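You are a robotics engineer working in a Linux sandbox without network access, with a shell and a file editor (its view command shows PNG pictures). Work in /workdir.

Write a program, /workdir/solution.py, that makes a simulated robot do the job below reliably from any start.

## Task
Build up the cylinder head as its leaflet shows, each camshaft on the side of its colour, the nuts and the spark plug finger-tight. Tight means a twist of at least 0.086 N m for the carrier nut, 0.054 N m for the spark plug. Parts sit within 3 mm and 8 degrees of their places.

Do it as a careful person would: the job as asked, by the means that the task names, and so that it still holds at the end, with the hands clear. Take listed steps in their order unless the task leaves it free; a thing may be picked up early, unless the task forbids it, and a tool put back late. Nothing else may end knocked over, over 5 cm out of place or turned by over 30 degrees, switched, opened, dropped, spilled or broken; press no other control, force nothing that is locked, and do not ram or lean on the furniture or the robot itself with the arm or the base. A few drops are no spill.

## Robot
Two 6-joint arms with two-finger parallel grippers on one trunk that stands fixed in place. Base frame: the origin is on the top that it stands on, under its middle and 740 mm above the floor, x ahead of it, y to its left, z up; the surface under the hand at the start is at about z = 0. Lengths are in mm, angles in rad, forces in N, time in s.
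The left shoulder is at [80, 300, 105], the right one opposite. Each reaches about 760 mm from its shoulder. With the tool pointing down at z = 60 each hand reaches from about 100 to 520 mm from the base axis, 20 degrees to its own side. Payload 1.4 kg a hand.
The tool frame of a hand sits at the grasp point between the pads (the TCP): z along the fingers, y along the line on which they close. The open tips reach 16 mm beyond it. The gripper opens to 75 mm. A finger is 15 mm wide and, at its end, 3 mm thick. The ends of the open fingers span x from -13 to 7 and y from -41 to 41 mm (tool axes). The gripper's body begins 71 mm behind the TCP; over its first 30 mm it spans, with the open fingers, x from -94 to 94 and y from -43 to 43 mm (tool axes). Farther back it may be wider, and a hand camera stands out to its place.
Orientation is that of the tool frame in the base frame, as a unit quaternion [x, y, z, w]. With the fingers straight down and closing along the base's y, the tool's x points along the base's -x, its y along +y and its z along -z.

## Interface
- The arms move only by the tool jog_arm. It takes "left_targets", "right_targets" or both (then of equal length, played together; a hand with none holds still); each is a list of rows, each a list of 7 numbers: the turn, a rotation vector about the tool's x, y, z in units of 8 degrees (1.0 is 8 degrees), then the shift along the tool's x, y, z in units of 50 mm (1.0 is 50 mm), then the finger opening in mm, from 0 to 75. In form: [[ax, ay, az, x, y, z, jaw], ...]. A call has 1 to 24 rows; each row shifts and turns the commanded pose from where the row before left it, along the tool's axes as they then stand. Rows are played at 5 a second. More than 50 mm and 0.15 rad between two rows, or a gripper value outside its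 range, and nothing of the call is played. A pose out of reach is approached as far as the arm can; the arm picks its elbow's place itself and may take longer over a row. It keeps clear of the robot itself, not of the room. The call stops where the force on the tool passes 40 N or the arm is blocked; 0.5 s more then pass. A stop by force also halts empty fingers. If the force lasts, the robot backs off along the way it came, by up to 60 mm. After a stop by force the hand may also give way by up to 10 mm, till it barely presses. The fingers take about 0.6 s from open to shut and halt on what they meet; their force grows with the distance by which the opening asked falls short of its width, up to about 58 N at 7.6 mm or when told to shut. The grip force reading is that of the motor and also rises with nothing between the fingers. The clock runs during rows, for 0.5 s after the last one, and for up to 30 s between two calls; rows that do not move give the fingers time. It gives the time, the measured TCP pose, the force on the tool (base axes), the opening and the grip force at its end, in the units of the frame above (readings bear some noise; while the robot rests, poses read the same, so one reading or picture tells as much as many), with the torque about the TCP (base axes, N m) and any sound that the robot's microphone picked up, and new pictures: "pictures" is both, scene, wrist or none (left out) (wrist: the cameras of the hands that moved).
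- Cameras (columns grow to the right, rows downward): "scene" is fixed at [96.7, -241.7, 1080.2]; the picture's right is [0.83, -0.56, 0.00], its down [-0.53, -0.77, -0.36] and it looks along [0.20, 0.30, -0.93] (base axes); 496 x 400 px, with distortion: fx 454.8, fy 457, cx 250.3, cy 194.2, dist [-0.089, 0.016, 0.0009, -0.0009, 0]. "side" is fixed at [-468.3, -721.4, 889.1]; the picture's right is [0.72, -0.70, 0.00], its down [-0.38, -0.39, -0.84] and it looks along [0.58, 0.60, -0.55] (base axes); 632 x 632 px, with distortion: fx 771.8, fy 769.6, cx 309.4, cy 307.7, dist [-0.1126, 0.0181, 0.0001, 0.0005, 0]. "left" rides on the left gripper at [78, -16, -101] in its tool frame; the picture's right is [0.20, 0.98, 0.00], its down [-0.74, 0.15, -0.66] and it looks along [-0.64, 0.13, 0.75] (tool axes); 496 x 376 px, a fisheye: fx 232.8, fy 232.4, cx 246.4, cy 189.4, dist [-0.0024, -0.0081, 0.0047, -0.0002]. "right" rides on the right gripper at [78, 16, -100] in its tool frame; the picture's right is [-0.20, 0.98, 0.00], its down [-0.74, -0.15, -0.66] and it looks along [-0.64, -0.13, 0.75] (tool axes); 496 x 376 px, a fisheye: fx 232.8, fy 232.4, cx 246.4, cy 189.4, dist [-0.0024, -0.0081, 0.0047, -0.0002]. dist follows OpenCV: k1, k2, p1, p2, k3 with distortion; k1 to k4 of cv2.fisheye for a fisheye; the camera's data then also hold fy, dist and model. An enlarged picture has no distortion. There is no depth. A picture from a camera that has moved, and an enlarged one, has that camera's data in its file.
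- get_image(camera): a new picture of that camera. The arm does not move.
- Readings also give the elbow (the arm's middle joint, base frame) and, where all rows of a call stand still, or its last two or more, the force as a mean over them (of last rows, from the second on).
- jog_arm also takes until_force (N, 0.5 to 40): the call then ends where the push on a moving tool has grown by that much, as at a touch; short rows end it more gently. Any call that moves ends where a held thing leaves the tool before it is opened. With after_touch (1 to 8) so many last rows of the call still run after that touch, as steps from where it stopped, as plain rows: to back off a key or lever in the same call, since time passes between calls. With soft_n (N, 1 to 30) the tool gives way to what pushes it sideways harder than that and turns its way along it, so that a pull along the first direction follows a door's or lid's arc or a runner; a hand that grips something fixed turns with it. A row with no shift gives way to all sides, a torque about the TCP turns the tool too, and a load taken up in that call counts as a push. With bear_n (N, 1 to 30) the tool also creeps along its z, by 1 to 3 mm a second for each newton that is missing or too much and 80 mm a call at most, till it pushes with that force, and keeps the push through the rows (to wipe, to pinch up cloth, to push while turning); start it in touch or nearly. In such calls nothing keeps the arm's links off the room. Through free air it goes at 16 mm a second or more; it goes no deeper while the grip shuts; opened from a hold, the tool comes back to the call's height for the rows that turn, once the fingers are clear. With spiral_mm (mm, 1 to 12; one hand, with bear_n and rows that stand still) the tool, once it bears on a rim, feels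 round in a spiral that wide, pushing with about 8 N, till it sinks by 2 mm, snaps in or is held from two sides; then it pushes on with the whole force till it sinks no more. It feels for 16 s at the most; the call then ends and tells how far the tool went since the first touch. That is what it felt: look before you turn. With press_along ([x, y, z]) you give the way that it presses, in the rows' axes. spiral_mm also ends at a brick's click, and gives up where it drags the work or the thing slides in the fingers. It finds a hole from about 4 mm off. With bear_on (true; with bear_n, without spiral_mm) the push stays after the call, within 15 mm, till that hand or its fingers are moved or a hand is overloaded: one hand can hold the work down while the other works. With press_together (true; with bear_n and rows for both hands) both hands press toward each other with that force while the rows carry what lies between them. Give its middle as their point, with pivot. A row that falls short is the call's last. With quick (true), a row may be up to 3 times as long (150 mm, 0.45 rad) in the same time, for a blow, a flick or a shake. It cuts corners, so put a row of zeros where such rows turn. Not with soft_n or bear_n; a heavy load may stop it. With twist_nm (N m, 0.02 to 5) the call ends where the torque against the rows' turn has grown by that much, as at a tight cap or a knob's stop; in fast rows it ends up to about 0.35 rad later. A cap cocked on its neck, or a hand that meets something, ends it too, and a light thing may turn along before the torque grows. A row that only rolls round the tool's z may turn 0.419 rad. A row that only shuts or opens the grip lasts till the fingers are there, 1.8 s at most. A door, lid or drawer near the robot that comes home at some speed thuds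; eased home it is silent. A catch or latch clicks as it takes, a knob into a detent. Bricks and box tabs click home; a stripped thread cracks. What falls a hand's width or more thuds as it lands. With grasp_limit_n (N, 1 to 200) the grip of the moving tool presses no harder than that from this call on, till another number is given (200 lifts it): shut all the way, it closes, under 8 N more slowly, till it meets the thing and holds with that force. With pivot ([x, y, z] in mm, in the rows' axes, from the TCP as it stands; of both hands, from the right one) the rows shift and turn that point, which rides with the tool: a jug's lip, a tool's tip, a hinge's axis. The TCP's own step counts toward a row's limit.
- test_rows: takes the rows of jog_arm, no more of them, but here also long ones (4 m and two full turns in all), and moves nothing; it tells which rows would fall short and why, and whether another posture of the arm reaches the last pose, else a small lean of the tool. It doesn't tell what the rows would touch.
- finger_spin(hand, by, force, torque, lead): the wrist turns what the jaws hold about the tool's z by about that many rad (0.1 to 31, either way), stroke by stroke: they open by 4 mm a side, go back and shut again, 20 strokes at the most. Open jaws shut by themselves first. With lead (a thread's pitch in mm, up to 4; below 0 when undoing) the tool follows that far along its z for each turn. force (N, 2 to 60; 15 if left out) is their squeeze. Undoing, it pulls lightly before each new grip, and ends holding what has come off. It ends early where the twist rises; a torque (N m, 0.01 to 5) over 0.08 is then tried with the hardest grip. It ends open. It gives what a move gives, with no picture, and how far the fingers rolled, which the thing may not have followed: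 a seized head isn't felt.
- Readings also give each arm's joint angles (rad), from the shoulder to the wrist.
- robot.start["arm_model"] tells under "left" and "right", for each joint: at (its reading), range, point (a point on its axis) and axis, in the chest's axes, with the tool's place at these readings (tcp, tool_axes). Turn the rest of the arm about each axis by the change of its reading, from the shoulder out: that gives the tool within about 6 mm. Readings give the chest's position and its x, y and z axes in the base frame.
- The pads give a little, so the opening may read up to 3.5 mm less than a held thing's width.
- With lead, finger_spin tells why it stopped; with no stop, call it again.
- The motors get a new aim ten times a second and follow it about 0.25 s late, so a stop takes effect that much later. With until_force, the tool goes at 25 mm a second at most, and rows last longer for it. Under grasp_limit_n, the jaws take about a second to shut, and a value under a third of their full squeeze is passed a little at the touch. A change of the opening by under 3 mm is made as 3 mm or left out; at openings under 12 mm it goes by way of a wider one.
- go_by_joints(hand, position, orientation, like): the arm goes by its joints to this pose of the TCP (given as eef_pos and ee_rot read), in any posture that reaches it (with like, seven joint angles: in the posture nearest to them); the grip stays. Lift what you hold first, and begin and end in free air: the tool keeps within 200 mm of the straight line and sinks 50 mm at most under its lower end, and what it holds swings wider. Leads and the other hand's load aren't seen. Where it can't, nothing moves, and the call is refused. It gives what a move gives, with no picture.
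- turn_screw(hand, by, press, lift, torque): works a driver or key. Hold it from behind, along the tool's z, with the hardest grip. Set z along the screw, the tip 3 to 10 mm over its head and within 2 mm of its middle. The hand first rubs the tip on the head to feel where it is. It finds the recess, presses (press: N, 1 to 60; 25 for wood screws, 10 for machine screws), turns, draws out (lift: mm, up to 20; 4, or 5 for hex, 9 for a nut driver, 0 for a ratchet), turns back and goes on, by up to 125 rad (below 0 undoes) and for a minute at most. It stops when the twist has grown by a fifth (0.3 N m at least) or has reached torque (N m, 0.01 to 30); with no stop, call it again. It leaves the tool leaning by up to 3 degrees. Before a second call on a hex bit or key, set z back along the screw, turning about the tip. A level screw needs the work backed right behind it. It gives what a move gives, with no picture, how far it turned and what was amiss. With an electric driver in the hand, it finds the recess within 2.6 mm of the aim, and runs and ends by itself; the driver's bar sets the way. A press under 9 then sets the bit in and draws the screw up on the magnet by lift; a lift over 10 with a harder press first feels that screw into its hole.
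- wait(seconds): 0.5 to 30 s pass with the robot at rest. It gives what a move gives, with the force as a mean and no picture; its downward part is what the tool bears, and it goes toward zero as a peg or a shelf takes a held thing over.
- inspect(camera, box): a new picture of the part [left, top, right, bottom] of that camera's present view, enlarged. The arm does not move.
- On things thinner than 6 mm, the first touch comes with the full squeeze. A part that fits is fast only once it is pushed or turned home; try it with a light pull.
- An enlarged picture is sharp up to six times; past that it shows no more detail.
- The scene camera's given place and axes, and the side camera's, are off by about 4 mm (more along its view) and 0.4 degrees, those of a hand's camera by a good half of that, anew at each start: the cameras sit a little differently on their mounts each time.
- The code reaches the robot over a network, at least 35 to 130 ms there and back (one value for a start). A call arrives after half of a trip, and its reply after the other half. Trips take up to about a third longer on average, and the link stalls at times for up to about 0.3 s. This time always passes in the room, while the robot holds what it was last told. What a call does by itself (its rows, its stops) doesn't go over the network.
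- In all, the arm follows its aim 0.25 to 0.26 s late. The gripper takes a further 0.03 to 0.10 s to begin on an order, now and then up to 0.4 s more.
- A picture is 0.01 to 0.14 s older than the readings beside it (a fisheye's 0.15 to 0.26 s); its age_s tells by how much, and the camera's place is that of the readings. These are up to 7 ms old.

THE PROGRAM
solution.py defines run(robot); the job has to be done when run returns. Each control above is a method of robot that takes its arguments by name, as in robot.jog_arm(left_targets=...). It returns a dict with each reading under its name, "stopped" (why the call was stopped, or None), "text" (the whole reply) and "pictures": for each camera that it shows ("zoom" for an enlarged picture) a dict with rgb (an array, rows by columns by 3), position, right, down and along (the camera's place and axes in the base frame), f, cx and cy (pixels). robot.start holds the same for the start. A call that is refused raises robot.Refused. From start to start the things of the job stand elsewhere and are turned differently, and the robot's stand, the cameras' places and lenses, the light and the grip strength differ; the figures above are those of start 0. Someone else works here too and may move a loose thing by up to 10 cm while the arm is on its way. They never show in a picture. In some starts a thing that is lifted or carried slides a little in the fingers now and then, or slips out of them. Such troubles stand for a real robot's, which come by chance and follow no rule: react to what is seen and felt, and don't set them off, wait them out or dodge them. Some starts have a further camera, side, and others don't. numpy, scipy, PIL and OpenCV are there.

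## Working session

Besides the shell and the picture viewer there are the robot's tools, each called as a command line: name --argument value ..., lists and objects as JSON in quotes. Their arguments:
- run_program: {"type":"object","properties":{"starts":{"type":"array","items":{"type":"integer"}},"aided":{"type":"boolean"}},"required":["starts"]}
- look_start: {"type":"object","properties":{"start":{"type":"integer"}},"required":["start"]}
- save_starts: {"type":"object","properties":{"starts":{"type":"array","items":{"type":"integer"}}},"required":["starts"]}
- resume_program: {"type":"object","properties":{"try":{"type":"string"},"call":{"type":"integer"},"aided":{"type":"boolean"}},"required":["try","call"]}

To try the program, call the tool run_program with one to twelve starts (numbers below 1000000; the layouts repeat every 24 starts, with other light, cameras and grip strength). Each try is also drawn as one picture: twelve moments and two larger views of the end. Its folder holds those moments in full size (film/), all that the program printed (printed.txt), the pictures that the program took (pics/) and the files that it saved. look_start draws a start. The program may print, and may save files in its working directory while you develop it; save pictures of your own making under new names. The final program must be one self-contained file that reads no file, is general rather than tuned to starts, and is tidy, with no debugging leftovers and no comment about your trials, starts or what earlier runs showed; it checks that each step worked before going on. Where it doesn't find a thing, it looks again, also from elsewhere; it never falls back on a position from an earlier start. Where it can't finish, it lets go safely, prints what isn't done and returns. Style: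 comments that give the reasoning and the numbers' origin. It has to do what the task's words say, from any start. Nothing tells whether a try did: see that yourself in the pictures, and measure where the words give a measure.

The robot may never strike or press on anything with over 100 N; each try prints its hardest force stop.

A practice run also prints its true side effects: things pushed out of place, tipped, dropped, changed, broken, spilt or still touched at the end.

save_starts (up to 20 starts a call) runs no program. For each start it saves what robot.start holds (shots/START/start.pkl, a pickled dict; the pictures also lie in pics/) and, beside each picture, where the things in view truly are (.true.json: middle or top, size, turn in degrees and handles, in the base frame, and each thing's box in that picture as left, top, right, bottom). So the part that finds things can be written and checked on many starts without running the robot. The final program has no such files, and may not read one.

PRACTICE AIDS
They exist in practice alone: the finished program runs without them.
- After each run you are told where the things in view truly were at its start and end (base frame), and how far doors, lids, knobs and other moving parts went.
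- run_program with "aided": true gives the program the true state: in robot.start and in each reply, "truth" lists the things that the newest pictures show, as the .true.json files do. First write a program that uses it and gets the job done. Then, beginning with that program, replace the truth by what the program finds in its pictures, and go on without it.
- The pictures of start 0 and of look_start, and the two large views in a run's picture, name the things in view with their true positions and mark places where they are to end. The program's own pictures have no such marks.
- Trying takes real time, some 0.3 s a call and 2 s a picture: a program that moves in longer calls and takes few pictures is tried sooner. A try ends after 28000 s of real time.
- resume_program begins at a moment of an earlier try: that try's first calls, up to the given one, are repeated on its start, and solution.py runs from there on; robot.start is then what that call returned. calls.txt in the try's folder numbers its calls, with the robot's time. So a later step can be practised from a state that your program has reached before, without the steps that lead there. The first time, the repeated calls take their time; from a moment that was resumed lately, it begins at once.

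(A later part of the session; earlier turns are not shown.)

```bash
cd /workdir; cat src/65_world.py src/70_plan.py src/75_closeup.py
```

```text
class World:
    """What is known of the bench: the head, and the parts, loose or seated."""

    def __init__(self, head, arms):
        self.head, self.parts = head, []
        self.trunk = Shape(8.0)                   # the arms' feet, and the mast, which leans back
        self.trunk.prism(np.eye(4), 56, 0, 60)
        self.trunk.prism(rot_y(-11 * DEG), 40, 0, 500)
        for arm in arms:
            self.trunk.prism(shift(*arm.base[:2]), 44, 0, 150)
        # Places where a part may lie, and how likely each is to hold one that has not been seen.
        places = apply(head, grid(np.arange(-310, 321, 20), np.arange(-370, 321, 20), PLATE_TOP).reshape(-1, 3))
        self.places = places[on_bench(head, places, -8) & (self.trunk.distance(places) > 5) & (places[:, 0] > 20)]
        self.chances = np.ones(len(self.places))

    def space(self, without=None):
        things = [Thing(HEAD, self.head), Thing(self.trunk, np.eye(4))] + [p for p in self.parts if p is not without]
        return Space(things, [Solid(apply(self.head, solid.corners)) for solid in BENCH.solids])

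    def screens(self, without=None, head=True):
        fixed = [(BENCH, self.head), (self.trunk, np.eye(4))] + [(HEAD, self.head)] * head
        return fixed + [(p.shape, p.pose) for p in self.parts if p is not without]

    def loose(self, kind, colour=None):
        return [p for p in self.parts if p.kind is kind and colour in (None, p.colour) and not p.seated]

    def lacks(self, kind, colour=None):
        known = [p.colour for p in self.parts if p.kind is kind]
        return len(known) < kind.count and not (kind is CAMSHAFT and colour in known)

    def on_head(self, part):
        x, y, z = apply(inv(self.head), part.middle)
        return max(abs(x), abs(y)) < PLATE_HALF and z > DECK_TOP

    def move_head(self, head):
        """Take a better pose of the head; what was seen with it by the same camera is off alike."""
        step = shift(*(head[:3, 3] - self.head[:3, 3]))
        self.head = head
        for part in self.parts:
            part.pose = step @ part.pose
        return step

    def lose(self, part, point):
        """Strike off a part that is not where it was thought. Pushed or dropped, it has seldom gone far."""
        # The plug is only found by its stand, which may have been moved with it.
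        self.parts = [p for p in self.parts if p is not part and not (part.kind is PLUG and p.kind is STAND)]
        self.chances = 0.05 + np.exp(-0.5 * (norm(self.places[:, :2] - point[:2]) / 90) ** 2)

    def fits_in(self, part):
        """Whether a part that was just seen stands clear of all that is known, and so is not one of them."""
        return all(other.shape.distance(apply(inv(other.pose), part.middle[None]))[0] > 3
                   and (other.kind is not part.kind or norm(other.middle - part.middle) > 14) for other in self.parts)

    def guesses(self, masked, kind):
        if kind is PLUG:
            # From above it is just some rings; but it can only stand in one of the stand's bosses.
            return [stand.pose @ shift(x, 0, 11) for stand in self.loose(STAND) for x in (-38, 0, 38)]
        return likely_poses(masked[int(kind.long)], kind, kind.rests[:1])

    def survey(self, views):
        """Add the missing parts that some views show. Large things come first, for they hide small ones."""
        own = [view.screens for view in views]
        masked = {}
        for view, screens in zip(views, own):
            view.screens = screens + self.screens()
            masked[view] = [view.masked(shrink, lambda points: on_bench(self.head, points, -30)) for shrink in (1, 2)]
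            self.chances[view.inside(view.project(self.places), 20) & view.unhidden(self.places)] *= 0.15
        for kind in filter(self.lacks, KINDS):
            found = []
            for view, screens in zip(views, own):
                view.screens = screens + self.screens()
                found += sweep(view, kind, self.guesses(masked[view], kind), self.head)
            for part in sorted(found, key=lambda p: -p.support):
                if self.lacks(kind, part.colour) and self.fits_in(part):
                    self.parts.append(part)
                    log(" found", kind.name, part.colour or "", part.middle.round(), part.support, part.share)  # DEV
                elif self.fits_in(part): log(" spare", kind.name, part.colour or "", part.middle.round(), part.support, part.share)  # DEV

    def discount(self, places):
        """Places that were tried for count for less, even if they were not seen, so that the search moves on."""
        self.chances[norm(self.places[:, None] - places).min(axis=1) < 1] *= 0.6

    def likeliest(self):
        """The places round the one where a missing part most likely lies, and their chances."""
        near = norm(self.places[:, None] - self.places) < 95
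        chosen = near[np.argmax(near @ self.chances)]
        return self.places[chosen], self.chances[chosen]


# ---------------------------------------------------------------------------
# Planning: which hand takes a part, how, and where it puts it. A part that no
# one grasp brings to its seat is set down on the way and taken afresh.
# ---------------------------------------------------------------------------
TIPS = np.array([0, 0, TIP_Z])
RELAY_COST = 7.0                                  # a plain move from table to seat costs about 4
# Strokes of the wrist on a thread, in steps of SPINS, and what each costs. A nut's flats come
# round every 60 degrees; for the first stroke alone, less will do.
STROKES = {8: 0.0, 4: 3.0}
FIRST_STROKES = {8: 0.0, 4: 1.5, 2: 4.0, 0: 8.0}


def overhead(kind, place, T):
    """How far the tool has to rise from a grasp for its tips to be well over the part."""
    return min(apply(place, kind.shape.corners)[:, 2].max() - apply(T, TIPS)[2] + 7, 34.0)


def hover(kind, place, T):
    """Where the hand first looks at a part that it is to take with the tool at T."""
    return shift(z=overhead(kind, place, T)) @ T @ shift(z=-25)


class Station:
    """One way for a hand to be at a site: its grasp, the part's pose, and the jaws' opening."""

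    def __init__(self, cost, site, arm, grasp, place, opening, stroke=0.0):
        self.cost, self.site, self.arm, self.grasp = cost, site, arm, grasp
        self.place, self.opening, self.stroke = place, opening, stroke
        self.vetted = False

    def allowed(self):
        """Whether the robot lets the hand be here, and 5 mm nearer to itself; asked only close to it."""
        arm, T = self.arm, self.place @ self.grasp.pose
        away = min(T[:2, 3], T[:2, 3] - arm.base[:2], key=norm)
        if norm(away) > 260:
            return True
        gate = lifted(arm, tool_down(arm.around(arm.azimuth(T[:3, 3]), 260, 120), arm.azimuth(T[:3, 3])), 0)
        high, low, nearer = (arm.joints_for(P, 0.02) for P in
                             (hover(self.site.kind, self.place, T), T, shift(*(-5 * unit(away))) @ T))
        if any(q is None for q in (gate, high, low, nearer)):
            return False
        return arm.allowed([*np.linspace(arm.q, gate, 9)[1:], *np.linspace(gate, high, 7)[1:], low, nearer])


class Site:
    """Where a part is taken or put, as the (cost, pose) pairs that it may have there."""

    def __init__(self, world, part, places, taking, rise=20.0, strokes=None):
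        self.kind, self.places, self.taking, self.rise, self.strokes = part.kind, places, taking, rise, strokes
        self.space = world.space(part).near(places[0][1][:3, 3])
        self.screens = world.screens(part)
        self._stations = {}

    def rate(self, arm, grasp, place):
        """The cost and the jaws' opening for one pose of the part; the cost is infinite if it can't be."""
        T = place @ grasp.pose
        if T[2, 2] > -0.5:
            return np.inf, 0
        poses = [T, shift(z=max(self.rise, overhead(self.kind, place, T))) @ T]
        poses += [hover(self.kind, place, T)] * self.taking
        joints = [arm.joints_for(P) for P in poses]
        if any(q is None for q in joints):
            return np.inf, 0
        best = np.inf, 0
        # Reaching down over a part, the fingers want 6 mm a side; at a pinch, or to let go, 3.5 do.
        for slack, cost in ((6.0, 0.0), (3.5, 2.0)) if self.taking and not self.strokes else ((3.5, 0.0),):
            solids = hand_solids(arm, grasp.width + 2 * slack)
            room = min(min(self.space.clearance(solids, P), lowest(solids[-3:], P) - 3) for P in poses[::2])
            if room > 0.8 and lowest(solids, T) > 1.5:
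                best = min(best, (cost + 5 / room, grasp.width + 2 * slack))
            if best[0] < 2:
                break
        if best[0] == np.inf:
            return best
        spare = np.minimum(joints - JOINT_LOW, JOINT_HIGH - joints).min()
        # Far out, each joint's error counts for more.
        cost = best[0] + 0.12 / spare + 0.15 * abs(joints[0][5]) + 3 * (1 + T[2, 2]) + (arm.reach(T[:3, 3]) / 450) ** 4
        if self.taking:
            marks = apply(place, self.kind.shape.corners[::len(self.kind.shape.corners) // 11])
            cost += 5 * (1 - unhidden(self.screens, (poses[2] @ arm.mount)[:3, 3], marks, -1.0).mean())
        return cost, best[1]

    def stations(self, arm, grasp):
        """All ways to be here with a grasp, the best first."""
        if (arm, grasp) not in self._stations:
            rated = [self.rate(arm, grasp, place) for _, place in self.places]
            found = []
            for k, (extra, place) in enumerate(self.places):
                # On a thread the places are the SPINS, and a stroke runs clockwise through them.
                for steps, more in (self.strokes or {0: 0.0}).items():
                    cost = extra + more + np.mean([rated[k - n][0] for n in range(steps + 1)])
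                    if cost < np.inf:
                        found.append(Station(cost, self, arm, grasp, place, rated[k][1], steps * 15 * DEG))
            self._stations[arm, grasp] = sorted(found, key=lambda s: s.cost)
        return self._stations[arm, grasp]

    def cost(self, arm, grasp):
        stations = self.stations(arm, grasp)
        return stations[0].cost if stations else np.inf


def best_station(choices):
    """The best station that the robot allows, of some (other costs, site, arm, grasp); None if there is none."""
    while choices:
        other, site, arm, grasp = min(choices, key=lambda c: c[0] + c[1].cost(c[2], c[3]))
        if other + site.cost(arm, grasp) == np.inf:
            break
        station = site.stations(arm, grasp)[0]
        if station.vetted or station.allowed():
            station.vetted, station.total = True, other + station.cost
            return station
        site.stations(arm, grasp).pop(0)
    return None


class Plan:
    """The ways to bring a part to a seat."""

    def __init__(self, world, arms, part, seat):
        self.world, self.arms, self.part, self.kind = world, arms, part, part.kind
        self.seat = seat
        # The hand's way ends where the thread begins; a plain part falls the last 1.5 mm by itself.
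        self.end = self.kind.thread[0] if self.kind.thread else 1.5
        self.goal = Site(world, part, [(cost, seat @ shift(z=self.end) @ turn) for cost, turn in self.kind.seatings],
                         False, self.kind.entry + 6 - self.end, self.kind.thread and FIRST_STROKES)
        self._relays = {}

    @staticmethod
    def arm_cost(arm):
        """The left arm has the head before it; the right one has to be brought out, and calibrated once."""
        return 0.0 if arm.name == "left" else 1.5 if arm.calibrated else 3.0

    def relays(self, first):
        """Sites on the table where an arm may set the part down, each with the cost from there on."""
        if first in self._relays or self.kind is PLUG:          # the plug does not stand by itself
            return self._relays.get(first, [])
        kind, world, left = self.kind, self.world, self.arms[0]
        rest = kind.rests[0][0]
        if kind is CAMSHAFT:                      # on the table it keeps the roll that it has
            rest = rest @ rot_y(camshaft_roll(self.part.pose))
            rest = shift(z=-apply(rest, kind.shape.corners)[:, 2].min()) @ rest
        seconds = sorted(((grasp.cost + self.arm_cost(arm) + self.goal.cost(arm, grasp), arm, grasp)
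                          for arm in self.arms for grasp in kind.grasps if (rest @ grasp.pose)[2, 2] < -0.8),
                         key=lambda s: s[0])[:12 if kind is CAMSHAFT else 4]
        space, spots = world.space(self.part), []
        for spot in sorted(world.places[on_bench(world.head, world.places, 45)] * (1, 1, 0),
                           key=lambda p: (first.reach(p) - 290) ** 2 + (left.reach(p) - 290) ** 2):
            if (len(spots) < 5 and all(norm(spot - other) > 55 for other in spots) and norm(spot) > 190
                    and min(arm.reach(spot) for arm in self.arms) > 190
                    and norm(space.cloud[:, :2] - spot[:2]).min() > 42):
                spots.append(spot)
        relays = self._relays[first] = []
        for spot, spin in itertools.product(spots, SPINS[::2] if kind.long else SPINS[:1]):
            T = shift(*spot) @ spin @ rest
            if space.clearance(kind.shape.solids, T) > 14 and on_bench(world.head, apply(T, kind.shape.corners)).all():
                places = [(0.0, T @ turn) for turn in (kind.turns if kind.long else SPINS)]
                again = Site(world, self.part, places, True)
                onward = min(cost + again.cost(arm, grasp) for cost, arm, grasp in seconds)
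                if onward < np.inf:
                    relays.append((RELAY_COST + onward, Site(world, self.part, places, False)))
        return relays

    def delivery(self, arm, grasp, direct=True):
        """Where to put the part once it is held."""
        station = best_station([(0.0, self.goal, arm, grasp)]) if direct else None
        if station is None or station.cost > RELAY_COST + 5:
            choices = [(cost, site, arm, grasp) for cost, site in self.relays(arm)]
            station = best_station(choices + [(0.0 if direct else 100.0, self.goal, arm, grasp)])
        if station is None:
            raise Trouble(f"there is nowhere to put the {self.kind.name} as it is held")
        return station

    def taking(self):
        """How to take the part from where it lies."""
        kind, part = self.kind, self.part
        rise = kind.entry + 5 if self.world.on_head(part) else 20.0
        site = Site(self.world, part, [(0.0, part.pose @ turn) for turn in kind.turns], True, rise)
        takes = [(grasp.cost + self.arm_cost(arm), arm, grasp) for arm in self.arms for grasp in kind.grasps
                 if site.stations(arm, grasp)]
        direct = [(cost + self.goal.cost(arm, grasp), site, arm, grasp) for cost, arm, grasp in takes]
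        station = best_station(direct)
        if station is None or station.total > RELAY_COST + 8:
            relayed = []
            for first in self.arms:
                own = [(cost, site, arm, grasp) for cost, arm, grasp in takes if arm is first]
                while own and len(relayed) < 6 * (1 + self.arms.index(first)):
                    best = best_station(own)
                    if best is None:
                        break
                    own = [choice for choice in own if choice[3] is not best.grasp]
                    onward = min([np.inf] + [cost + to.cost(first, best.grasp) for cost, to in self.relays(first)])
                    if onward < np.inf:
                        relayed.append((best.total - best.cost + onward, site, first, best.grasp))
            station = best_station(direct + relayed)
        if station is None:
            raise Trouble(f"no hand can take the {kind.name} where it lies")
        return station

    def screwing(self):
        """How to hold the part, which is on its thread, to turn it home."""
        site = Site(self.world, self.part, [(0.0, self.seat @ spin) for spin in SPINS], True, 20.0, STROKES)
        station = best_station([(grasp.cost + self.arm_cost(arm), site, arm, grasp)
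                                for arm in self.arms for grasp in self.kind.grasps])
        if station is None:
            raise Trouble(f"no hand can turn the {self.kind.name}")
        return station


# ---------------------------------------------------------------------------
# Close looks at one part.
# ---------------------------------------------------------------------------
def camshaft_roll(T):
    """How far a camshaft's noses are rolled away from straight up."""
    return math.atan2(-T[2, 0], T[2, 2])


def locate(view, kind, T, reach, height, tilt):
    """A part within reach of where it is thought to lie, turned any way: its support and pose.

    height and tilt are how far these may be off.
    """
    # A round part shows no turn; a nut's is sought in steps, a long part's is known to a few degrees.
    turn = 0.2 if kind is NUT else 0.05 if kind.long else 1e-3

    def covariance(P):
        roll = np.diag([0, 0, 0, 0, 0.2 ** 2 * (kind is CAMSHAFT), 0])
        return lying_doubt(P, kind, 4, height, tilt, turn) + roll

    centre = shift(*apply(T, kind.middle))
    guesses = [centre @ rot_z(a * DEG) @ inv(centre) @ T for a in ((0, -3, 3) if kind.long and reach > 6 else (0,))]
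    if kind is NUT:
        guesses = [T @ rot_z(a * DEG) for a in range(-24, 25, 12)]
    if kind is CAMSHAFT and reach > 6:
        axis = search(view, CAMSHAFT_ANY_ROLL, guesses, reach, covariance, kind.middle)[0][1]
        rolls = [axis @ rot_y(a * DEG) for a in range(0, 360, 5)]
        scores = np.array([view.support(kind.shape, P, 0.5)[0] for P in rolls])
        tops = np.flatnonzero((scores >= np.roll(scores, 1)) & (scores >= np.roll(scores, -1)))
        fits = [fit([view], kind.shape, rolls[k], covariance(rolls[k]), (1.5, 1, 0.6, 0.4, 0.3))[0]
                for k in tops[np.argsort(-scores[tops])[:5]]]
        log("   rolls", [(round(camshaft_roll(P) / DEG), round(view.support(kind.shape, P)[0], 2)) for P in fits])  # DEV
        return max(((view.support(kind.shape, P)[0], P) for P in fits), key=lambda f: f[0])
    return search(view, kind.shape, guesses, reach, covariance, kind.middle)[0][:2]


def locate_held(arm, reach):
    """The held part's support and its pose in the tool frame.

    Between flat pads it can only slide along them and tip about the line on which they close.
    """
    kind, tool = arm.part.kind, arm.pose
    view = arm.look(apply(tool @ arm.hold, kind.middle), kind.radius + reach + 1)
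    view.screens = view.screens[:1]
    spread = [2, 0.25, 2, 0.005, 0.06, 0.02 if kind.long else 0.005]
    own = np.diag([0, 0, 0, 0, 0.01 * (kind is CAMSHAFT), 0.01 * (kind is NUT)])
    if kind is CAMSHAFT:                          # a lobe's nose may be on either side of the middle
        spread[1] = 1.0
    support, T, _ = search(view, kind.shape, [tool @ arm.hold], reach,
                           lambda P: doubt(P, spread, tool @ shift(z=10)) + own, kind.middle, level=False)[0]
    show(view, [(kind.shape, T)], f"held {support:.2f}")  # DEV
    return support, inv(tool) @ T, view.support(kind.shape, tool @ arm.hold)[0]


def offset(part, seat):
    """A part's shift from a seat, in the seat's axes, and its angle to it."""
    rel = inv(seat) @ part.pose
    if part.kind.long:
        return rel[:3, 3], min(norm(to_step(rel @ turn)[3:]) for turn in part.kind.turns)
    return rel[:3, 3], angle_between(rel[:3, 2], EZ)
```

```bash
cd /workdir; cat src/80_job.py
```

```text
# ---------------------------------------------------------------------------
# The job.
# ---------------------------------------------------------------------------
# The leaflet's steps in their order: kind, colour, and the seat in the head's frame.
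STEPS = ([(TAPPET, None, shift(a * VALVE_X, b * VALVE_Y, 62.0)) for a in (1, -1) for b in SIGNS]
         + [(PLUG, None, shift(z=62.2))]
         + [(DOWEL, None, shift(0, b * WALL_Y, 87.0)) for b in SIGNS]
         + [(CAMSHAFT, "blue", shift(VALVE_X, 0, WALL_TOP)), (CAMSHAFT, "red", shift(-VALVE_X, 0, WALL_TOP))]
         + [(CARRIER, None, shift(0, b * WALL_Y, WALL_TOP)) for b in SIGNS]
         + [(NUT, None, shift(a * STUD_X, b * WALL_Y, 116.0)) for a, b in ((1, -1), (-1, 1), (1, 1), (-1, -1))])
TUCKED = np.array([0, -0.2, 1.3, 1.45, 0, 0])     # the hand is 300 mm up, over everything on the bench
PARKED = np.array([2.1, 0.2, 1.2, 1.3, 0, 0])     # the left arm, behind the bench and out of the cameras' way
# Turning a free thread, friction shows as up to 0.15 N m. This is over that by more than either
# tightness that the task asks for, and under the 0.4 N m at which the fingers slip.
TIGHT_MOMENT = 0.28


class Job:
    def __init__(self, robot):
        self.robot = robot
        self.arms = [Arm(robot, name) for name in ("left", "right")]
        self.arm = None                           # the one that is out; the other one is parked
        self.eye, self.world = None, None
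        self.done = []

    # -- getting about -----------------------------------------------------------------------
    def swing(self, arm, outward):
        """Between the parking place and the tucked pose, high over the bench."""
        side = np.array([1 if arm.name == "left" else -1, 1, 1, 1, 1, 1])
        aside = side * np.r_[1.7, TUCKED[1:]]
        marks = [aside, TUCKED] if outward else [np.r_[arm.q[0], TUCKED[1:]], aside, side * PARKED]
        arm.follow([q for a, b in zip([arm.q] + marks, marks) for q in joint_line(arm, a, b, 38.0)])

    def park(self):
        arm = self.arm
        if arm:
            arm.bias = np.eye(4)
            arm.follow(route(arm, np.r_[arm.q[0], TUCKED[1:]], self.world.space()))
            self.swing(arm, False)
            self.arm = None

    def use(self, arm):
        if arm is not self.arm:
            self.park()
            self.arm = arm
            self.swing(arm, True)
        if not arm.calibrated:
            self.calibrate()

    def go(self, T):
        arm = self.arm
        arm.bias = np.eye(4)
        q = lifted(arm, T, 0)
        if q is None:
            raise Trouble(f"the {arm.name} arm does not reach so far")
        arm.follow(route(arm, q, self.world.space()))

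    def rise(self, by, free=False):
        """Straight up, as far as the arm can."""
        for height in np.arange(by, 0, -4.0):
            if self.arm.line(shift(z=height) @ self.arm.pose):
                return self.arm.move(shift(z=height) @ self.arm.pose, 8.0, free)

    # -- getting to know the place -----------------------------------------------------------
    def begin(self):
        for arm in self.arms:
            # A hand may start right beside the head, so it first goes straight up.
            start = arm.pose
            arm.follow([q for z in range(15, 130, 15) if (q := lifted(arm, start, z)) is not None] or [arm.q])
            arm.anchor()
            self.swing(arm, False)
        fixed = [FixedCamera(self.robot, name) for name in ("scene", "side") if name in self.robot.start["pictures"]]
        for eye in fixed + self.arms + fixed:
            if eye in self.arms:
                self.swing(eye, True)
            head = spot_head(eye)
            if eye in self.arms:
                self.swing(eye, False)
            if head is not None:
                break
        else:
            raise Trouble("no camera shows the cylinder head")
        self.eye, self.world = eye if eye in fixed else fixed[0], World(head, self.arms)
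        self.overview()
        self.use(self.arms[0])
        self.find(lambda: not any(map(self.world.lacks, KINDS)), 12)

    def calibrate(self):
        """Look at the head from four poses that differ in the wrist's roll and pitch."""
        arm, world = self.arm, self.world
        first = not any(other.calibrated for other in self.arms)
        azimuth, reach = arm.azimuth(world.head[:3, 3]), arm.reach(world.head[:3, 3])
        head, sightings, mounted = world.head, [], False
        # Two spare poses stand in for views that fail.
        for roll, lean, back, z in ((0, 0.15, 60, 168), (1.0, 0.15, 50, 168), (-1.0, 0.15, 50, 168),
                                    (0, 0.6, 130, 135), (0.5, 0.3, 90, 180), (-0.5, 0.3, 90, 180)):
            if len(sightings) == 4:
                break
            try:
                self.go(tool_down(arm.around(azimuth, min(reach - back, 440), z), azimuth + roll, lean))
                mounted = mounted or find_mount(arm)
                view = arm.look(apply(head, HEAD_MIDDLE), 105)
            except Trouble:
                continue
            view.screens += world.screens(head=False)
            tool, rough = arm.pose, len(sightings) < 2
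            guesses = [tool @ rot_z(a * DEG) @ inv(tool) @ head for a in (range(-9, 10, 3) if rough else (0,))]
            spread = [8, 8, 8, 0.05, 0.05, 0.05] if rough else [3, 3, 3, 0.015, 0.015, 0.015]
            support, seen, _ = search(view, HEAD, guesses, 25 if rough else 8, lambda T: doubt(T, spread),
                                      HEAD_MIDDLE, False, 6)[0]
            show(view, [(HEAD, seen)], f"cal {support:.2f}")  # DEV
            log(" cal", arm.name, mounted, support, to_step(inv(head) @ seen) * [1, 1, 1, 57, 57, 57])  # DEV
            if support > 0.6:
                sightings.append((arm.sagged(arm.q), inv(tool) @ seen))
                # The first arm settles where the head is; the second one has to agree with it.
                head = solve_offsets(arm, sightings, world.head, [7, 7, 0.012] if first else [0.3, 0.3, 0.001])
        if len(sightings) < 3:
            raise Trouble(f"the {arm.name} hand's camera does not make out the head")
        if first:
            self.eye.camera = world.move_head(head) @ self.eye.camera
        arm.calibrated = True
        log(" offsets", arm.offsets * 1e3, "head", head[:2, 3], heading(head) / DEG)  # DEV

    def overview(self):
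        """Survey the bench with the fixed camera, the arms out of its way."""
        self.park()
        views = [self.eye.look(middle, 150) for middle in tiles(self.eye, self.world.places[::2], 150)]
        self.world.survey([view for view in views if view])

    def vantages(self, places, chances):
        """Poses from which a hand's camera sees some places, as (worth, arm, joints), the best first."""
        found, space, screens = [], self.world.space(), self.world.screens()
        for arm, out, aside, roll in itertools.product(self.arms, (230, 320, 410, 500), (-0.3, 0, 0.3),
                                                       (0, -0.8, 0.8, -1.5, 1.5)):
            azimuth = arm.azimuth(places.mean(axis=0)) + aside
            q = lifted(arm, tool_down(arm.around(azimuth, out, 160), azimuth + roll, 0.1), 0)
            if q is None or abs(out - arm.reach(places.mean(axis=0))) > 300:
                continue
            T = arm.pose_at(q)
            camera = T @ arm.mount
            seen = in_sight(self.robot, arm.name, camera, places, 25)
            if seen.any() and space.clearance(hand_solids(arm, 75), T) > 18:
                seen &= unhidden(screens + [(hand_shape(round(arm.gap)), T)], camera[:3, 3], places, 6.0)
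                worth = chances[seen] @ np.minimum(300 / norm(places[seen] - camera[:3, 3]), 1)
                found.append((worth * (1 - 0.03 * abs(roll)) * (1 if arm is self.arms[0] else 0.5), arm, q))
        return sorted(found, key=lambda f: -f[0])

    def find(self, found, looks):
        """Look about until something is found: where it most likely is, and each time from elsewhere."""
        used = []
        for count in range(looks):
            if found():
                break
            if count % 12 == 6 and self.done:
                self.overview()
                continue
            places, chances = self.world.likeliest()
            for _, arm, q in [v for v in self.vantages(places, chances)
                              if all(np.abs(v[2] - other).max() > 0.2 for other in used)][:3]:
                used.append(q)
                try:
                    self.use(arm)
                    self.go(arm.pose_at(q))
                    view = arm.look(places.mean(axis=0), 115)
                except Trouble:
                    continue
                log(" look", arm.name, places.mean(axis=0).round(), chances.sum())  # DEV
                self.world.survey([view])
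                show(view, [(p.kind.outline, p.pose) for p in self.world.parts], "find")  # DEV
                break
            self.world.discount(places)
        return found()

    # -- close looks -------------------------------------------------------------------------
    def register(self, point, radius, reach=0):
        """Look at the head, and take it that the hand is off by as much as the head seems to be."""
        arm, head = self.arm, self.world.head
        view = arm.look(point, radius)
        view.screens += self.world.screens(head=False)
        if reach:
            support, seen, _ = search(view, HEAD, [head], reach, lambda T: doubt(T, [3, 3, 3, 0.01, 0.01, 0.01]),
                                      HEAD_MIDDLE, False, 2)[0]
        else:
            seen, _ = fit([view], HEAD, head, doubt(head, [1, 1, 1, 0.003, 0.003, 0.003], arm.pose),
                          (1.5, 1.0, 0.6, 0.4, 0.3))
            support = view.support(HEAD, seen)[0]
        show(view, [(HEAD, seen)], f"head {support:.2f}")  # DEV
        log("   head", support, view.support(HEAD, seen)[1], apply(head @ inv(seen), point) - point)  # DEV
        if support < 0.45:
            if reach:
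                raise Trouble("the head is not made out")
            return self.register(apply(head, HEAD_MIDDLE), 105, 6)
        arm.bias = head @ inv(seen) @ arm.bias

    def examine(self, part, reach, seat=None):
        """Measure where a part is. One that is not there is struck off."""
        arm, kind, before = self.arm, part.kind, part.pose
        view = arm.look(part.middle, kind.radius + reach + 5)
        view.screens += self.world.screens(part)
        on_head = self.world.on_head(part)
        tilt = 0.05 if kind is CAMSHAFT or on_head and kind is not NUT else 0.005
        support, part.pose = locate(view, kind, before, reach, 5.0 if kind is CAMSHAFT and reach > 6 else 2.0, tilt)
        show(view, [(kind.shape, part.pose)], f"part {support:.2f}")  # DEV
        log("   part", support, part.middle - apply(before, kind.middle), to_step(inv(before) @ part.pose)[3:] / DEG)  # DEV
        if support < kind.least:
            self.world.lose(part, part.middle)
            raise Trouble(f"the {kind.name} is not where it was")
        if seat is not None and not kind.long:
            # A picture hardly tells how far off a small part is, but it is on the seat's axis.
            eye = view.camera[:3, 3]
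            ray = part.middle - eye
            slide = ray * (ray[:2] @ (seat[:2, 3] - eye[:2]) / (ray[:2] @ ray[:2]) - 1)
            if norm(slide) < 7:
                part.pose = shift(*slide) @ part.pose
        elif not on_head and kind is not CAMSHAFT:
            # It stands at a known height; what seems otherwise is the arm's error.
            fix = shift(z=apply(before, kind.middle)[2] - part.middle[2])
            arm.bias, part.pose = fix @ arm.bias, fix @ part.pose

    def confirm(self, part, seat):
        """Measure how a part that the hand has let go of lies on the head."""
        self.register(part.middle, 75)
        self.examine(part, 5, seat)
        log("  confirm", part.kind.name, offset(part, seat)[0], offset(part, seat)[1] / DEG)  # DEV

    def check_hold(self, fresh=False):
        """Make sure that the part is in the fingers, and measure how; it may have slid."""
        arm = self.arm
        for reach in (3, 10):
            if arm.gap < 4:
                break
            support, hold, as_was = locate_held(arm, reach)
            log("   held", support, as_was, arm.gap, to_step(shift(z=-10) @ hold @ inv(arm.hold) @ shift(z=10)) * [1, 1, 1, 57, 57, 57])  # DEV
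            if support > arm.part.kind.least:
                # The first measure, against the plain table, is the better one unless it clearly fails.
                if fresh or support > as_was + 0.12:
                    arm.hold = hold
                return
        if arm.gap < 4:
            raise Trouble(f"the {arm.part.kind.name} has slipped out")

    # -- handling ----------------------------------------------------------------------------
    def fetch(self, part, seat):
        """Take a part, unless a close look first shows that it has to be planned again."""
        station = Plan(self.world, self.arms, part, seat).taking()
        arm, kind, grasp = station.arm, part.kind, station.grasp
        log(" fetch", kind.name, part.middle.round(), arm.name, "grasp", kind.grasps.index(grasp), station.cost, station.total)  # DEV
        if not arm.calibrated:
            return self.use(arm)
        self.use(arm)
        part.pose, arm.jaw = station.place, station.opening
        self.go(hover(kind, part.pose, part.pose @ grasp.pose))
        if self.world.on_head(part):
            self.register(apply(self.world.head, HEAD_MIDDLE), 105, 5)
        self.examine(part, 14)
        change = to_step(inv(station.place @ grasp.pose) @ part.pose @ grasp.pose)
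        if norm(change[:3]) > 7 or norm(change[3:]) > 6 * DEG:
            return
        T = part.pose @ grasp.pose
        above = shift(z=overhead(kind, part.pose, T)) @ T
        arm.move(above)
        arm.settle(above, TIPS, 1.5, 4.0, 1.5 * DEG, 2.5 * DEG)
        self.examine(part, 4)
        T = part.pose @ grasp.pose
        above = shift(z=overhead(kind, part.pose, T)) @ T
        arm.settle(above, TIPS, 1.2, 4.0, 1.5 * DEG, 2.5 * DEG)
        arm.move(shift(z=1) @ T, 6.0, False)
        if arm.error(T, TIPS)[2] < -5:
            raise Trouble(f"the fingers landed on something by the {kind.name}")
        arm.settle(T, TIPS, 1.2, 0.9, 1.5 * DEG, 2.5 * DEG, 5)
        arm.grip(0)
        log("   grasp", arm.error(T, TIPS)[:3], "gap", arm.gap, arm.reply[arm.name + "_grip_force"])  # DEV
        if not -3.6 < arm.gap - grasp.width < 2.5:             # the pads give by up to 3.5 mm
            arm.release(station.opening)
            raise Trouble(f"the fingers did not close on the {kind.name} as planned")
        # The jaws have centred the part and squared it to themselves.
        arm.hold = from_step(to_step(inv(arm.pose) @ T) * (1, 0, 1, 0, 1, 0)) @ inv(grasp.pose)
        arm.part, part.misses = part, 0
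        self.world.parts.remove(part)
        self.rise(station.site.rise)
        self.check_hold(fresh=True)

    def aim(self, place):
        """Bring the held part to a pose just over the head, by what the camera sees of the head."""
        arm, kind = self.arm, self.arm.part.kind
        self.register(apply(self.world.head, HEAD_MIDDLE), 105, 5)
        self.check_hold()
        goal, point = place @ inv(arm.hold), arm.hold[:3, 3]
        turn = 0.35 * DEG if kind.long else 2 * DEG             # 0.4 mm at a carrier's stud holes
        arm.move(shift(z=2) @ goal, 6.0)
        for _ in range(4):
            arm.settle(goal, point, 0.35, 1.2, 1.0 * DEG, turn, 10)
            self.register(place[:3, 3] - 8 * EZ, max(62, kind.radius + 10))
            error = arm.error(goal, point)
            log("   aim", error[:3], error[3:] / DEG)  # DEV
            if norm(error[:2]) < 0.5 and abs(error[5]) < 1.3 * turn:
                break

    def lower(self, place, start, enough):
        """Let the held part down from start mm over a pose. Tells whether it came to within enough of it."""
        arm = self.arm
        goal, point = place @ inv(arm.hold), arm.hold[:3, 3]
        for z in np.arange(start - 3.5, -20, -3.5):
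            arm.move(shift(z=z) @ goal, 6.0, False)
            height = -arm.error(goal, point)[2]
            log("    z", z, -arm.error(goal, point)[:3], arm.reply[arm.name + "_ft_force"])  # DEV
            # The arm gives 2 mm to the newton: 3 mm is a touch, 11 mm a push that a chamfer turns aside.
            if height - z > (3.0 if height < enough else 11.0):
                break
        return height < enough

    def let_go(self, opening):
        arm, part = self.arm, self.arm.part
        part.pose = arm.pose @ arm.hold
        arm.part = None
        self.world.parts.append(part)
        arm.release(opening)
        self.rise(overhead(part.kind, part.pose, arm.pose) + 3)

    def deliver(self, seat):
        """Put the held part into its seat or, failing that, down where it can be taken better."""
        arm, part, kind = self.arm, self.arm.part, self.arm.part.kind
        part.pose = arm.pose @ arm.hold if kind is not CAMSHAFT else part.pose
        plan = Plan(self.world, self.arms, part, seat)
        station = plan.delivery(arm, Grasp(inv(arm.hold), arm.gap + 1.5), direct=part.misses < 5)
        log(" deliver", "seat" if station.site is plan.goal else station.place[:3, 3].round(), station.cost, station.stroke / DEG, camshaft_roll(station.place) / DEG)  # DEV
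        if station.site is not plan.goal:
            self.go(shift(z=20) @ station.place @ inv(arm.hold))
            self.check_hold()
            arm.move(shift(z=8) @ station.place @ inv(arm.hold), 6.0)
            self.lower(station.place, 8.0, 5.0)
            self.let_go(station.opening + 2)
            part.pose = station.place
            return
        place = shift(z=-plan.end * (not kind.thread)) @ station.place
        start = kind.entry + 2.5 - (place[2, 3] - seat[2, 3])
        if norm((arm.pose @ arm.hold)[:3, 3] - place[:3, 3]) > start + 20:
            self.go(shift(z=start + 20) @ place @ inv(arm.hold))
        # The picture is least sure along its line of sight, so later tries are spread that way.
        along = unit((place[:3, 3] - arm.camera[:3, 3]) * (1, 1, 0))
        place = shift(*along * (0, 0, 0.7, -0.7, 0, 1.3, -1.3)[part.misses % 7]) @ place
        self.aim(shift(z=start) @ place)
        if not self.lower(place, start, 1.8):
            part.misses += 1
            arm.move(shift(z=start + 6) @ place @ inv(arm.hold), 6.0, False)
            raise Trouble(f"the {kind.name} did not go in")
        if station.stroke:
            # The thread only catches under a light push, and has to before the part is let go.
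            self.turn(place, arm.hold, (-3.0, 0), (-3.4, station.stroke))
        self.let_go(station.opening)
        self.confirm(part, seat)

    def turn(self, place, hold, start, end, jaw=None):
        """Turn the hand about a part's axis, between two (height, clockwise angle) pairs."""
        arm = self.arm
        marks = np.linspace(start, end, int(abs(end[1] - start[1]) / (7.9 * DEG)) + 2)[1:]
        path = [arm.joints_for(place @ shift(z=z) @ rot_z(-angle) @ inv(hold), 0.01) for z, angle in marks]
        if any(q is None for q in path):
            raise Trouble("the wrist cannot make the stroke")
        arm.follow(path, free=arm.gap > 17 and jaw is None, jaw=jaw)

    def tighten(self, part, seat):
        """Screw a part home stroke by stroke, till it is down and resists."""
        station = Plan(self.world, self.arms, part, seat).screwing()
        arm, kind, place, stroke = station.arm, part.kind, station.place, station.stroke
        log(" tighten", arm.name, "grasp", kind.grasps.index(station.grasp), station.cost, stroke / DEG)  # DEV
        self.use(arm)
        travel, pitch = kind.thread
        hold, lead = inv(station.grasp.pose), pitch * stroke / (2 * np.pi)
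        height = offset(part, seat)[0][2]
        arm.jaw = opening = station.opening + 2               # room for a nut's corners
        T = shift(z=height) @ place @ station.grasp.pose
        above = shift(z=overhead(kind, part.pose, T)) @ T
        self.go(shift(z=8) @ above)
        self.register(apply(self.world.head, HEAD_MIDDLE), 105, 5)
        arm.move(above, 6.0)
        arm.settle(above, hold[:3, 3], 1.2, 3.0, 2 * DEG, 3 * DEG)
        arm.move(T, 6.0, False)
        firm = 0
        for count in range(int(2 * travel / lead) + 6):
            arm.settle(shift(z=height) @ place @ inv(hold), hold[:3, 3], 1.3, 1.3, 2 * DEG, 4 * DEG, 4)
            if count % 5 == 4 or firm:
                part.pose = shift(z=height) @ place
                self.confirm(part, seat)
                height = max(offset(part, seat)[0][2], 0.0)
                if firm >= 2:
                    break
            press = 3.0 if height > travel - pitch else 0.5
            # Near the end the stroke is made in short steps, to feel the twist rise before the jaws slip.
            marks = np.linspace((height - press, 0), (height - press - lead, stroke),
                                2 if height > lead + 0.7 else round(stroke / (15 * DEG)) + 1)
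            for start, end in zip(marks, marks[1:]):
                self.turn(place, hold, start, end, jaw=0 if arm.jaw else None)
                firm += arm.reply[arm.name + "_moment"][2] > TIGHT_MOMENT
                log("    turn", count, height, end[1] / DEG, -arm.error(place @ shift(z=end[0]) @ rot_z(-end[1]) @ inv(hold), hold[:3, 3])[:3], "M", arm.reply[arm.name + "_moment"][2], "gap", arm.gap)  # DEV
                if firm >= 2:
                    break
            if arm.gap < 4:
                raise Trouble(f"the fingers lost the {kind.name}")
            height = max(height - lead, 0.0)
            arm.release(opening)
            self.turn(place, hold, (height, end[1]), (height, 0))
        part.tight = firm >= 2 and height < 1.2
        self.rise(overhead(kind, part.pose, arm.pose) + 3)
        if not part.tight:
            raise Trouble(f"the {kind.name} did not screw home")

    def recover(self):
        """After a step has failed: note what the hand holds, get it into free air and know its command."""
        arm = self.arm
        if arm is None:
            return
        if not arm.sure:
            self.rise(25)
            arm.anchor()
        if arm.part and arm.gap < 4:
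            self.world.lose(arm.part, arm.pose[:3, 3])
            arm.part = None
        if not arm.part:
            if arm.jaw == 0:
                arm.release(max(arm.gap + 9, 20))
            self.rise(25)

    # -- the steps ---------------------------------------------------------------------------
    def advance(self, kind, colour, seat):
        """Make the next move toward filling a seat. Tells whether it is filled."""
        world = self.world
        if self.arm and self.arm.part:
            return self.deliver(seat)
        if not self.find(lambda: world.loose(kind, colour), 30):
            raise Trouble(f"no {kind.name} is to be found")
        part = min(world.loose(kind, colour),
                   key=lambda p: (not world.on_head(p), p.tries // 3, norm(p.middle - seat[:3, 3])))
        away, angle = offset(part, seat)
        # Half of the 3 mm and 8 degrees that the task allows is left for the measure's own error.
        if kind.thread and norm(away[:2]) < 3 and away[2] < kind.thread[0] + 2:
            part.seated = part.tight
            if not part.tight:
                self.tighten(part, seat)
        elif norm(away[:2]) < 2.0 and abs(away[2]) < 1.5 and angle < 4.5 * DEG:
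            part.seated = True
        else:
            part.tries += 1
            self.fetch(part, seat)
        if part.seated:
            part.pose = seat @ shift(*away[:2]) if kind.long else seat
        return part.seated

    def install(self, step):
        kind, colour, seat = step
        log("STEP", len(self.done), kind.name)  # DEV
        for _ in range(30):
            try:
                if self.advance(kind, colour, self.world.head @ seat):
                    return self.done.append(step)
            except Trouble as trouble:
                log("TROUBLE", str(trouble))  # DEV
                self.recover()
        raise Trouble(f"the {kind.name} could not be fitted")
```

```bash
cd /workdir; cat w/dev.py w/ed.py w/lay.py w/leaf.py w/dettest.py w/mont.py; cat solution.py
```

```text
"""development wrapper: logging, overlays, snapshots"""
import sys,pickle,time,os,io,re,glob,traceback
sys.path.insert(0,'/workdir/w')
os.environ.setdefault('OMP_NUM_THREADS','1')
import numpy as np,cv2,viz,sol
cv2.setNumThreads(1)
np.set_printoptions(precision=1,suppress=True,linewidth=200)
class Rec:
    def __init__(s,robot): s.r=robot;s.start=robot.start;s.Refused=robot.Refused;s.n=0;s.clock=0;s.f=open('rec.pkl','wb');s.wait=0
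    def __getattr__(s,name):
        def call(**k):
            s.n+=1;t=time.time()
            try: r=getattr(s.r,name)(**k)
            except s.r.Refused as e: log('REFUSED',name,str(e)[:200]);raise
            s.wait+=time.time()-t;s.clock=r.get('clock',s.clock)
            pickle.dump((s.n,name,k,{a:b for a,b in r.items() if a!='pictures'}),s.f);s.f.flush()
            if r.get('stopped') : log('STOPPED',r['stopped'])
            if name!='test_rows':
                for l in r['text'].split('\n'):
                    if re.search('sound|hear|thud|click|crack|reach|short',l): log('TEXT',l[:200])
            return r
        return call
R=[None];N=[0];F=[None];T0=time.time()
def fmt(a): return f'{a:.2f}' if isinstance(a,(float,np.floating)) else re.sub(r'\s+',' ',str(a)).replace('[ ','[') if not isinstance(a,str) else a
def log(*a):
    if a[0]=='  paint': return
    if F[0] is None: F[0]=open('log.txt','w')
    F[0].write(f'{R[0].n if R[0] else 0} '+' '.join(map(fmt,a))+'\n');F[0].flush()
def show(view,items,label=''):
    os.makedirs('dbg',exist_ok=True);n=R[0].n
    cv2.imwrite(f'dbg/{n:04d}_{label.split()[0]}.jpg',viz.draw(view,items,1.2,f'{n} {label}'),[1,85])
    pickle.dump((dict(rgb=cv2.imencode('.png',view.rgb)[1],f=view.f,cx=view.centre[0],cy=view.centre[1]),view.camera,[T for _,T in items]),open(f'dbg/{n:04d}.pkl','wb')) if KEEP and label.split()[0] in KEEP else None
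KEEP=()
sol.log,sol.show=log,show
def table(robot):
    t={'robot':robot}
    for k in sol.KINDS: t[k.name]=k;t[k.name+'.shape']=k.shape
    return t
def dump(job,name):
    ids={id(v):k for k,v in table(job.robot).items()};ids.update({id(s):('step',i) for i,s in enumerate(sol.STEPS)})
    class P(pickle.Pickler):
        def persistent_id(s,o): return ids.get(id(o))
    with open(name,'wb') as f: P(f).dump((job,job.robot.n))
def load(name,robot):
    t=table(robot)
    class U(pickle.Unpickler):
        def persistent_load(s,k): return sol.STEPS[k[1]] if isinstance(k,tuple) else t[k]
    return U(open(name,'rb')).load()
def snap(job):
    os.makedirs('snap',exist_ok=True)
    for a in job.arms: a.reply={k:v for k,v in a.reply.items() if k!='pictures'}
    dump(job,f'snap/{job.robot.n}.pkl');log('SNAP',f'clock {job.robot.clock:.0f} real {time.time()-T0:.0f} cpu {time.process_time():.0f}')
def start(robot,resume=None):
    r=R[0]=Rec(robot)
    if not resume:
        pickle.dump(robot.start,open('start.pkl','wb'));return sol.Job(r)
    run=os.path.dirname(os.path.dirname(resume));r.start=pickle.load(open(run+'/start.pkl','rb'));pickle.dump(r.start,open('start.pkl','wb'))
    job,r.n=load(resume,r);return job
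def number(): return int(re.search(r'start(\d+)',os.getcwd())[1])
def main(robot,resume=None,steps=15):
    job=start(robot,resume)
    try:
        if not resume:
            job.begin();snap(job)
            import dettest;log('SURVEY',dettest.compare(job.world,number()))
        while len(job.done)<steps:
            job.install(sol.STEPS[len(job.done)]);snap(job)
        if steps==15: job.park()
        msg='END ok'
    except Exception as e: msg='END FAIL '+(str(e) if isinstance(e,sol.Trouble) else traceback.format_exc()[-700:])
    log(msg);print(msg,len(job.done),f'calls {job.robot.n} real {time.time()-T0:.0f} cpu {time.process_time():.0f}')
def sub(f,a,b,n=1):
    f='/workdir/src/'+[x for x in __import__('os').listdir('/workdir/src') if x.startswith(f)][0]
    s=open(f).read(); assert s.count(a)>=1,(f,a); assert n==0 or s.count(a)==1,('many',f,a); open(f,'w').write(s.replace(a,b))
import json,glob,pickle,numpy as np,collections,cv2
from mont import mont
H=pickle.load(open('/workdir/w/heads.pkl','rb'))
def truth(s):
    out={}
    for f in glob.glob(f'/workdir/shots/{s%24}/pics/*.true.json'):
        for t in json.load(open(f))['things']: out[(t['name'],*t['centre'])]=t
    return list(out.values())
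if __name__=='__main__':
    pts=collections.defaultdict(list)
    for s in range(24):
        T=truth(s);h=H[s][:2,3];c=collections.Counter(t['name'] for t in T)
        cam=json.load(open(f'/workdir/shots/{s}/pics/000_scene.json'))
        print(s,h.round(),np.round(cam['position']),'n',sum(v for k,v in c.items() if any(w in k for w in('cam','tapp','dowel pin','carrier','spark'))),[(t['name'][:5],t['tilt'],t['centre'][2]) for t in T if t['tilt'] and any(w in t['name'] for w in('cam','tapp','dowel pin','carrier','spark'))])
        for t in T: pts[t['name']].append((*(np.array(t['centre'][:2])-h),t['centre'][2]))
    for k,v in pts.items(): v=np.array(v);print(k,len(v),v.min(0).round(),v.max(0).round())
    cv2.imwrite('/tmp/m.jpg',mont([cv2.imread(f'/workdir/shots/{s}/pics/000_scene.png') for s in range(24)],6,.72,list(range(24))))
import pickle,cv2,numpy as np,sys,viz
from sol import *
from mont import mont
np.set_printoptions(precision=1,suppress=True)
H=pickle.load(open('heads.pkl','rb'));H[2]=shift(318,320)
def und(p):
    K=np.array([[p['f'],0,p['cx']],[0,p['fy'],p['cy']],[0,0,1]]);K2=np.array([[p['f'],0,p['cx']],[0,p['f'],p['cy']],[0,0,1]])
    return View(dict(rgb=cv2.undistort(p['rgb'],K,np.array(p['dist']),None,K2),f=p['f'],cx=p['cx'],cy=p['cy']),camera_pose(p))
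def card(W,Hh,a,z0=2):
    s=Shape(8.);T=shift(z=z0)@rot_y(a*DEG);s.line(*apply(T,[(0,-W/2,0),(0,W/2,0),(0,W/2,Hh),(0,-W/2,Hh),(0,-W/2,0)]));s.solids.append(Solid([(200,0,0),(201,0,0),(200,1,0),(200,0,1)]));return s
if __name__=='__main__':
  ims=[];data=[]
  for s in range(24):
    st=pickle.load(open(f'../shots/{s}/start.pkl','rb'));v=und(st['pictures']['side']);h=shift(*H[s][:2,3]);C=card(420,297,30)
    su,T,_=search(v,C,[h@shift(205,y)@rot_z(a*DEG) for y in(0,80) for a in(-6,-3,0,3,6)],70,lambda T:doubt(T,[15,15,5,.003,.003,.05]),(70,0,130))[0]
    data.append((v,T));print(s,round(su,2),(inv(h)@T)[:3,3],round(heading(T)/DEG,1),end=' | ')
  for W,Hh,a in((420,297,30),(410,297,30),(430,297,30),(420,307,30),(420,287,30),(420,297,27),(420,297,33)):
    C=card(W,Hh,a);print(W,Hh,a,np.mean([v.support(C,fit([v],C,T,doubt(T,[15,15,5,.003,.003,.05]),[12,8,5,3])[0],2)[0] for v,T in data]))
  cv2.imwrite('/tmp/m.jpg',mont([viz.draw(v,[(card(420,297,30),T)],1) for v,T in data[:6]],3,.8))
import sys,pickle,glob,time,re,types
import sol
from sol import *
from lay import truth
SEEN={};NAMES={'tappet':'bucket tappet','spark plug':'spark plug','dowel':'dowel pin','carrier':'cam carrier','nut':'carrier nut','camshaft':'t camshaft'}
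np.set_printoptions(precision=2,suppress=True,linewidth=170)
def compare(world,s):
    T=[t for t in truth(s) if any(n in t['name'] for n in NAMES.values())];out=[];errs=[]
    for p in world.parts:
        if p.kind.name not in NAMES: out.append(f'{p.kind.name[-5:]} {p.support:.2f}');continue
        m=[t for t in T if NAMES[p.kind.name] in t['name'] and (p.colour or '').replace('brass','') in t['name'] and norm(np.array(t['centre'][:2])-p.middle[:2])<25]
        if m: T.remove(m[0]);errs.append(p.middle[:2]-m[0]['centre'][:2])
        else: out.append(f'FALSE {p.kind.name} {p.middle.round()} {p.support:.2f}')
    errs=np.array(errs);md=np.median(errs,0)
    return f"{s} err {md.round()} max {norm(errs-md).max():.0f} {out} missed {[(t['name'][-6:],*map(int,t['centre'])) for t in T]}"
if __name__=='__main__':
  sol.log=lambda *a:print(*a) if a[0] in (' spare','  paint') and not SEEN.get((a[0],a[1],str(a[2]//20 if a[0]=='  paint' else a[3]//20),a[3] if a[0]=='  paint' else 0)) and not SEEN.update({(a[0],a[1],str(a[2]//20 if a[0]=='  paint' else a[3]//20),a[3] if a[0]=='  paint' else 0):1}) else None
  for f in sorted(glob.glob('../runs/02[45]*/tiles.pkl')):
    s=int(re.search(r'start(\d+)',f)[1]);head,pics=pickle.load(open(f,'rb'));t0=time.time()
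    w=World(head,[types.SimpleNamespace(base=np.array([60,y,105])) for y in(300,-300)]);w.survey([View(p,camera_pose(p)) for p in pics])
    print(compare(w,s),round(time.time()-t0),'s')
import cv2, numpy as np, sys
def mont(ims, cols, scale=1.0, labels=None):
    ims=[cv2.resize(i,None,fx=scale,fy=scale,interpolation=cv2.INTER_CUBIC if scale>1 else cv2.INTER_AREA) if scale!=1 else i.copy() for i in ims]
    h=max(i.shape[0] for i in ims); w=max(i.shape[1] for i in ims)
    rows=(len(ims)+cols-1)//cols
    out=np.zeros((rows*h,cols*w,3),np.uint8)
    for k,i in enumerate(ims):
        if i.ndim==2: i=cv2.cvtColor(i,cv2.COLOR_GRAY2BGR)
        if labels: cv2.putText(i,str(labels[k]),(3,16),0,0.5,(0,255,255),1)
        out[k//cols*h:k//cols*h+i.shape[0],k%cols*w:k%cols*w+i.shape[1]]=i
    return out
if __name__=='__main__':
    out=sys.argv[1]; cols=int(sys.argv[2]); sc=float(sys.argv[3]); fs=sys.argv[4:]
    cv2.imwrite(out,mont([cv2.imread(f) for f in fs],cols,sc,[f.split('/')[-1][:-4] for f in fs]))
import sys; sys.path.insert(0,'/workdir/w')
import dev
def run(robot): dev.main(robot,steps=2)
```

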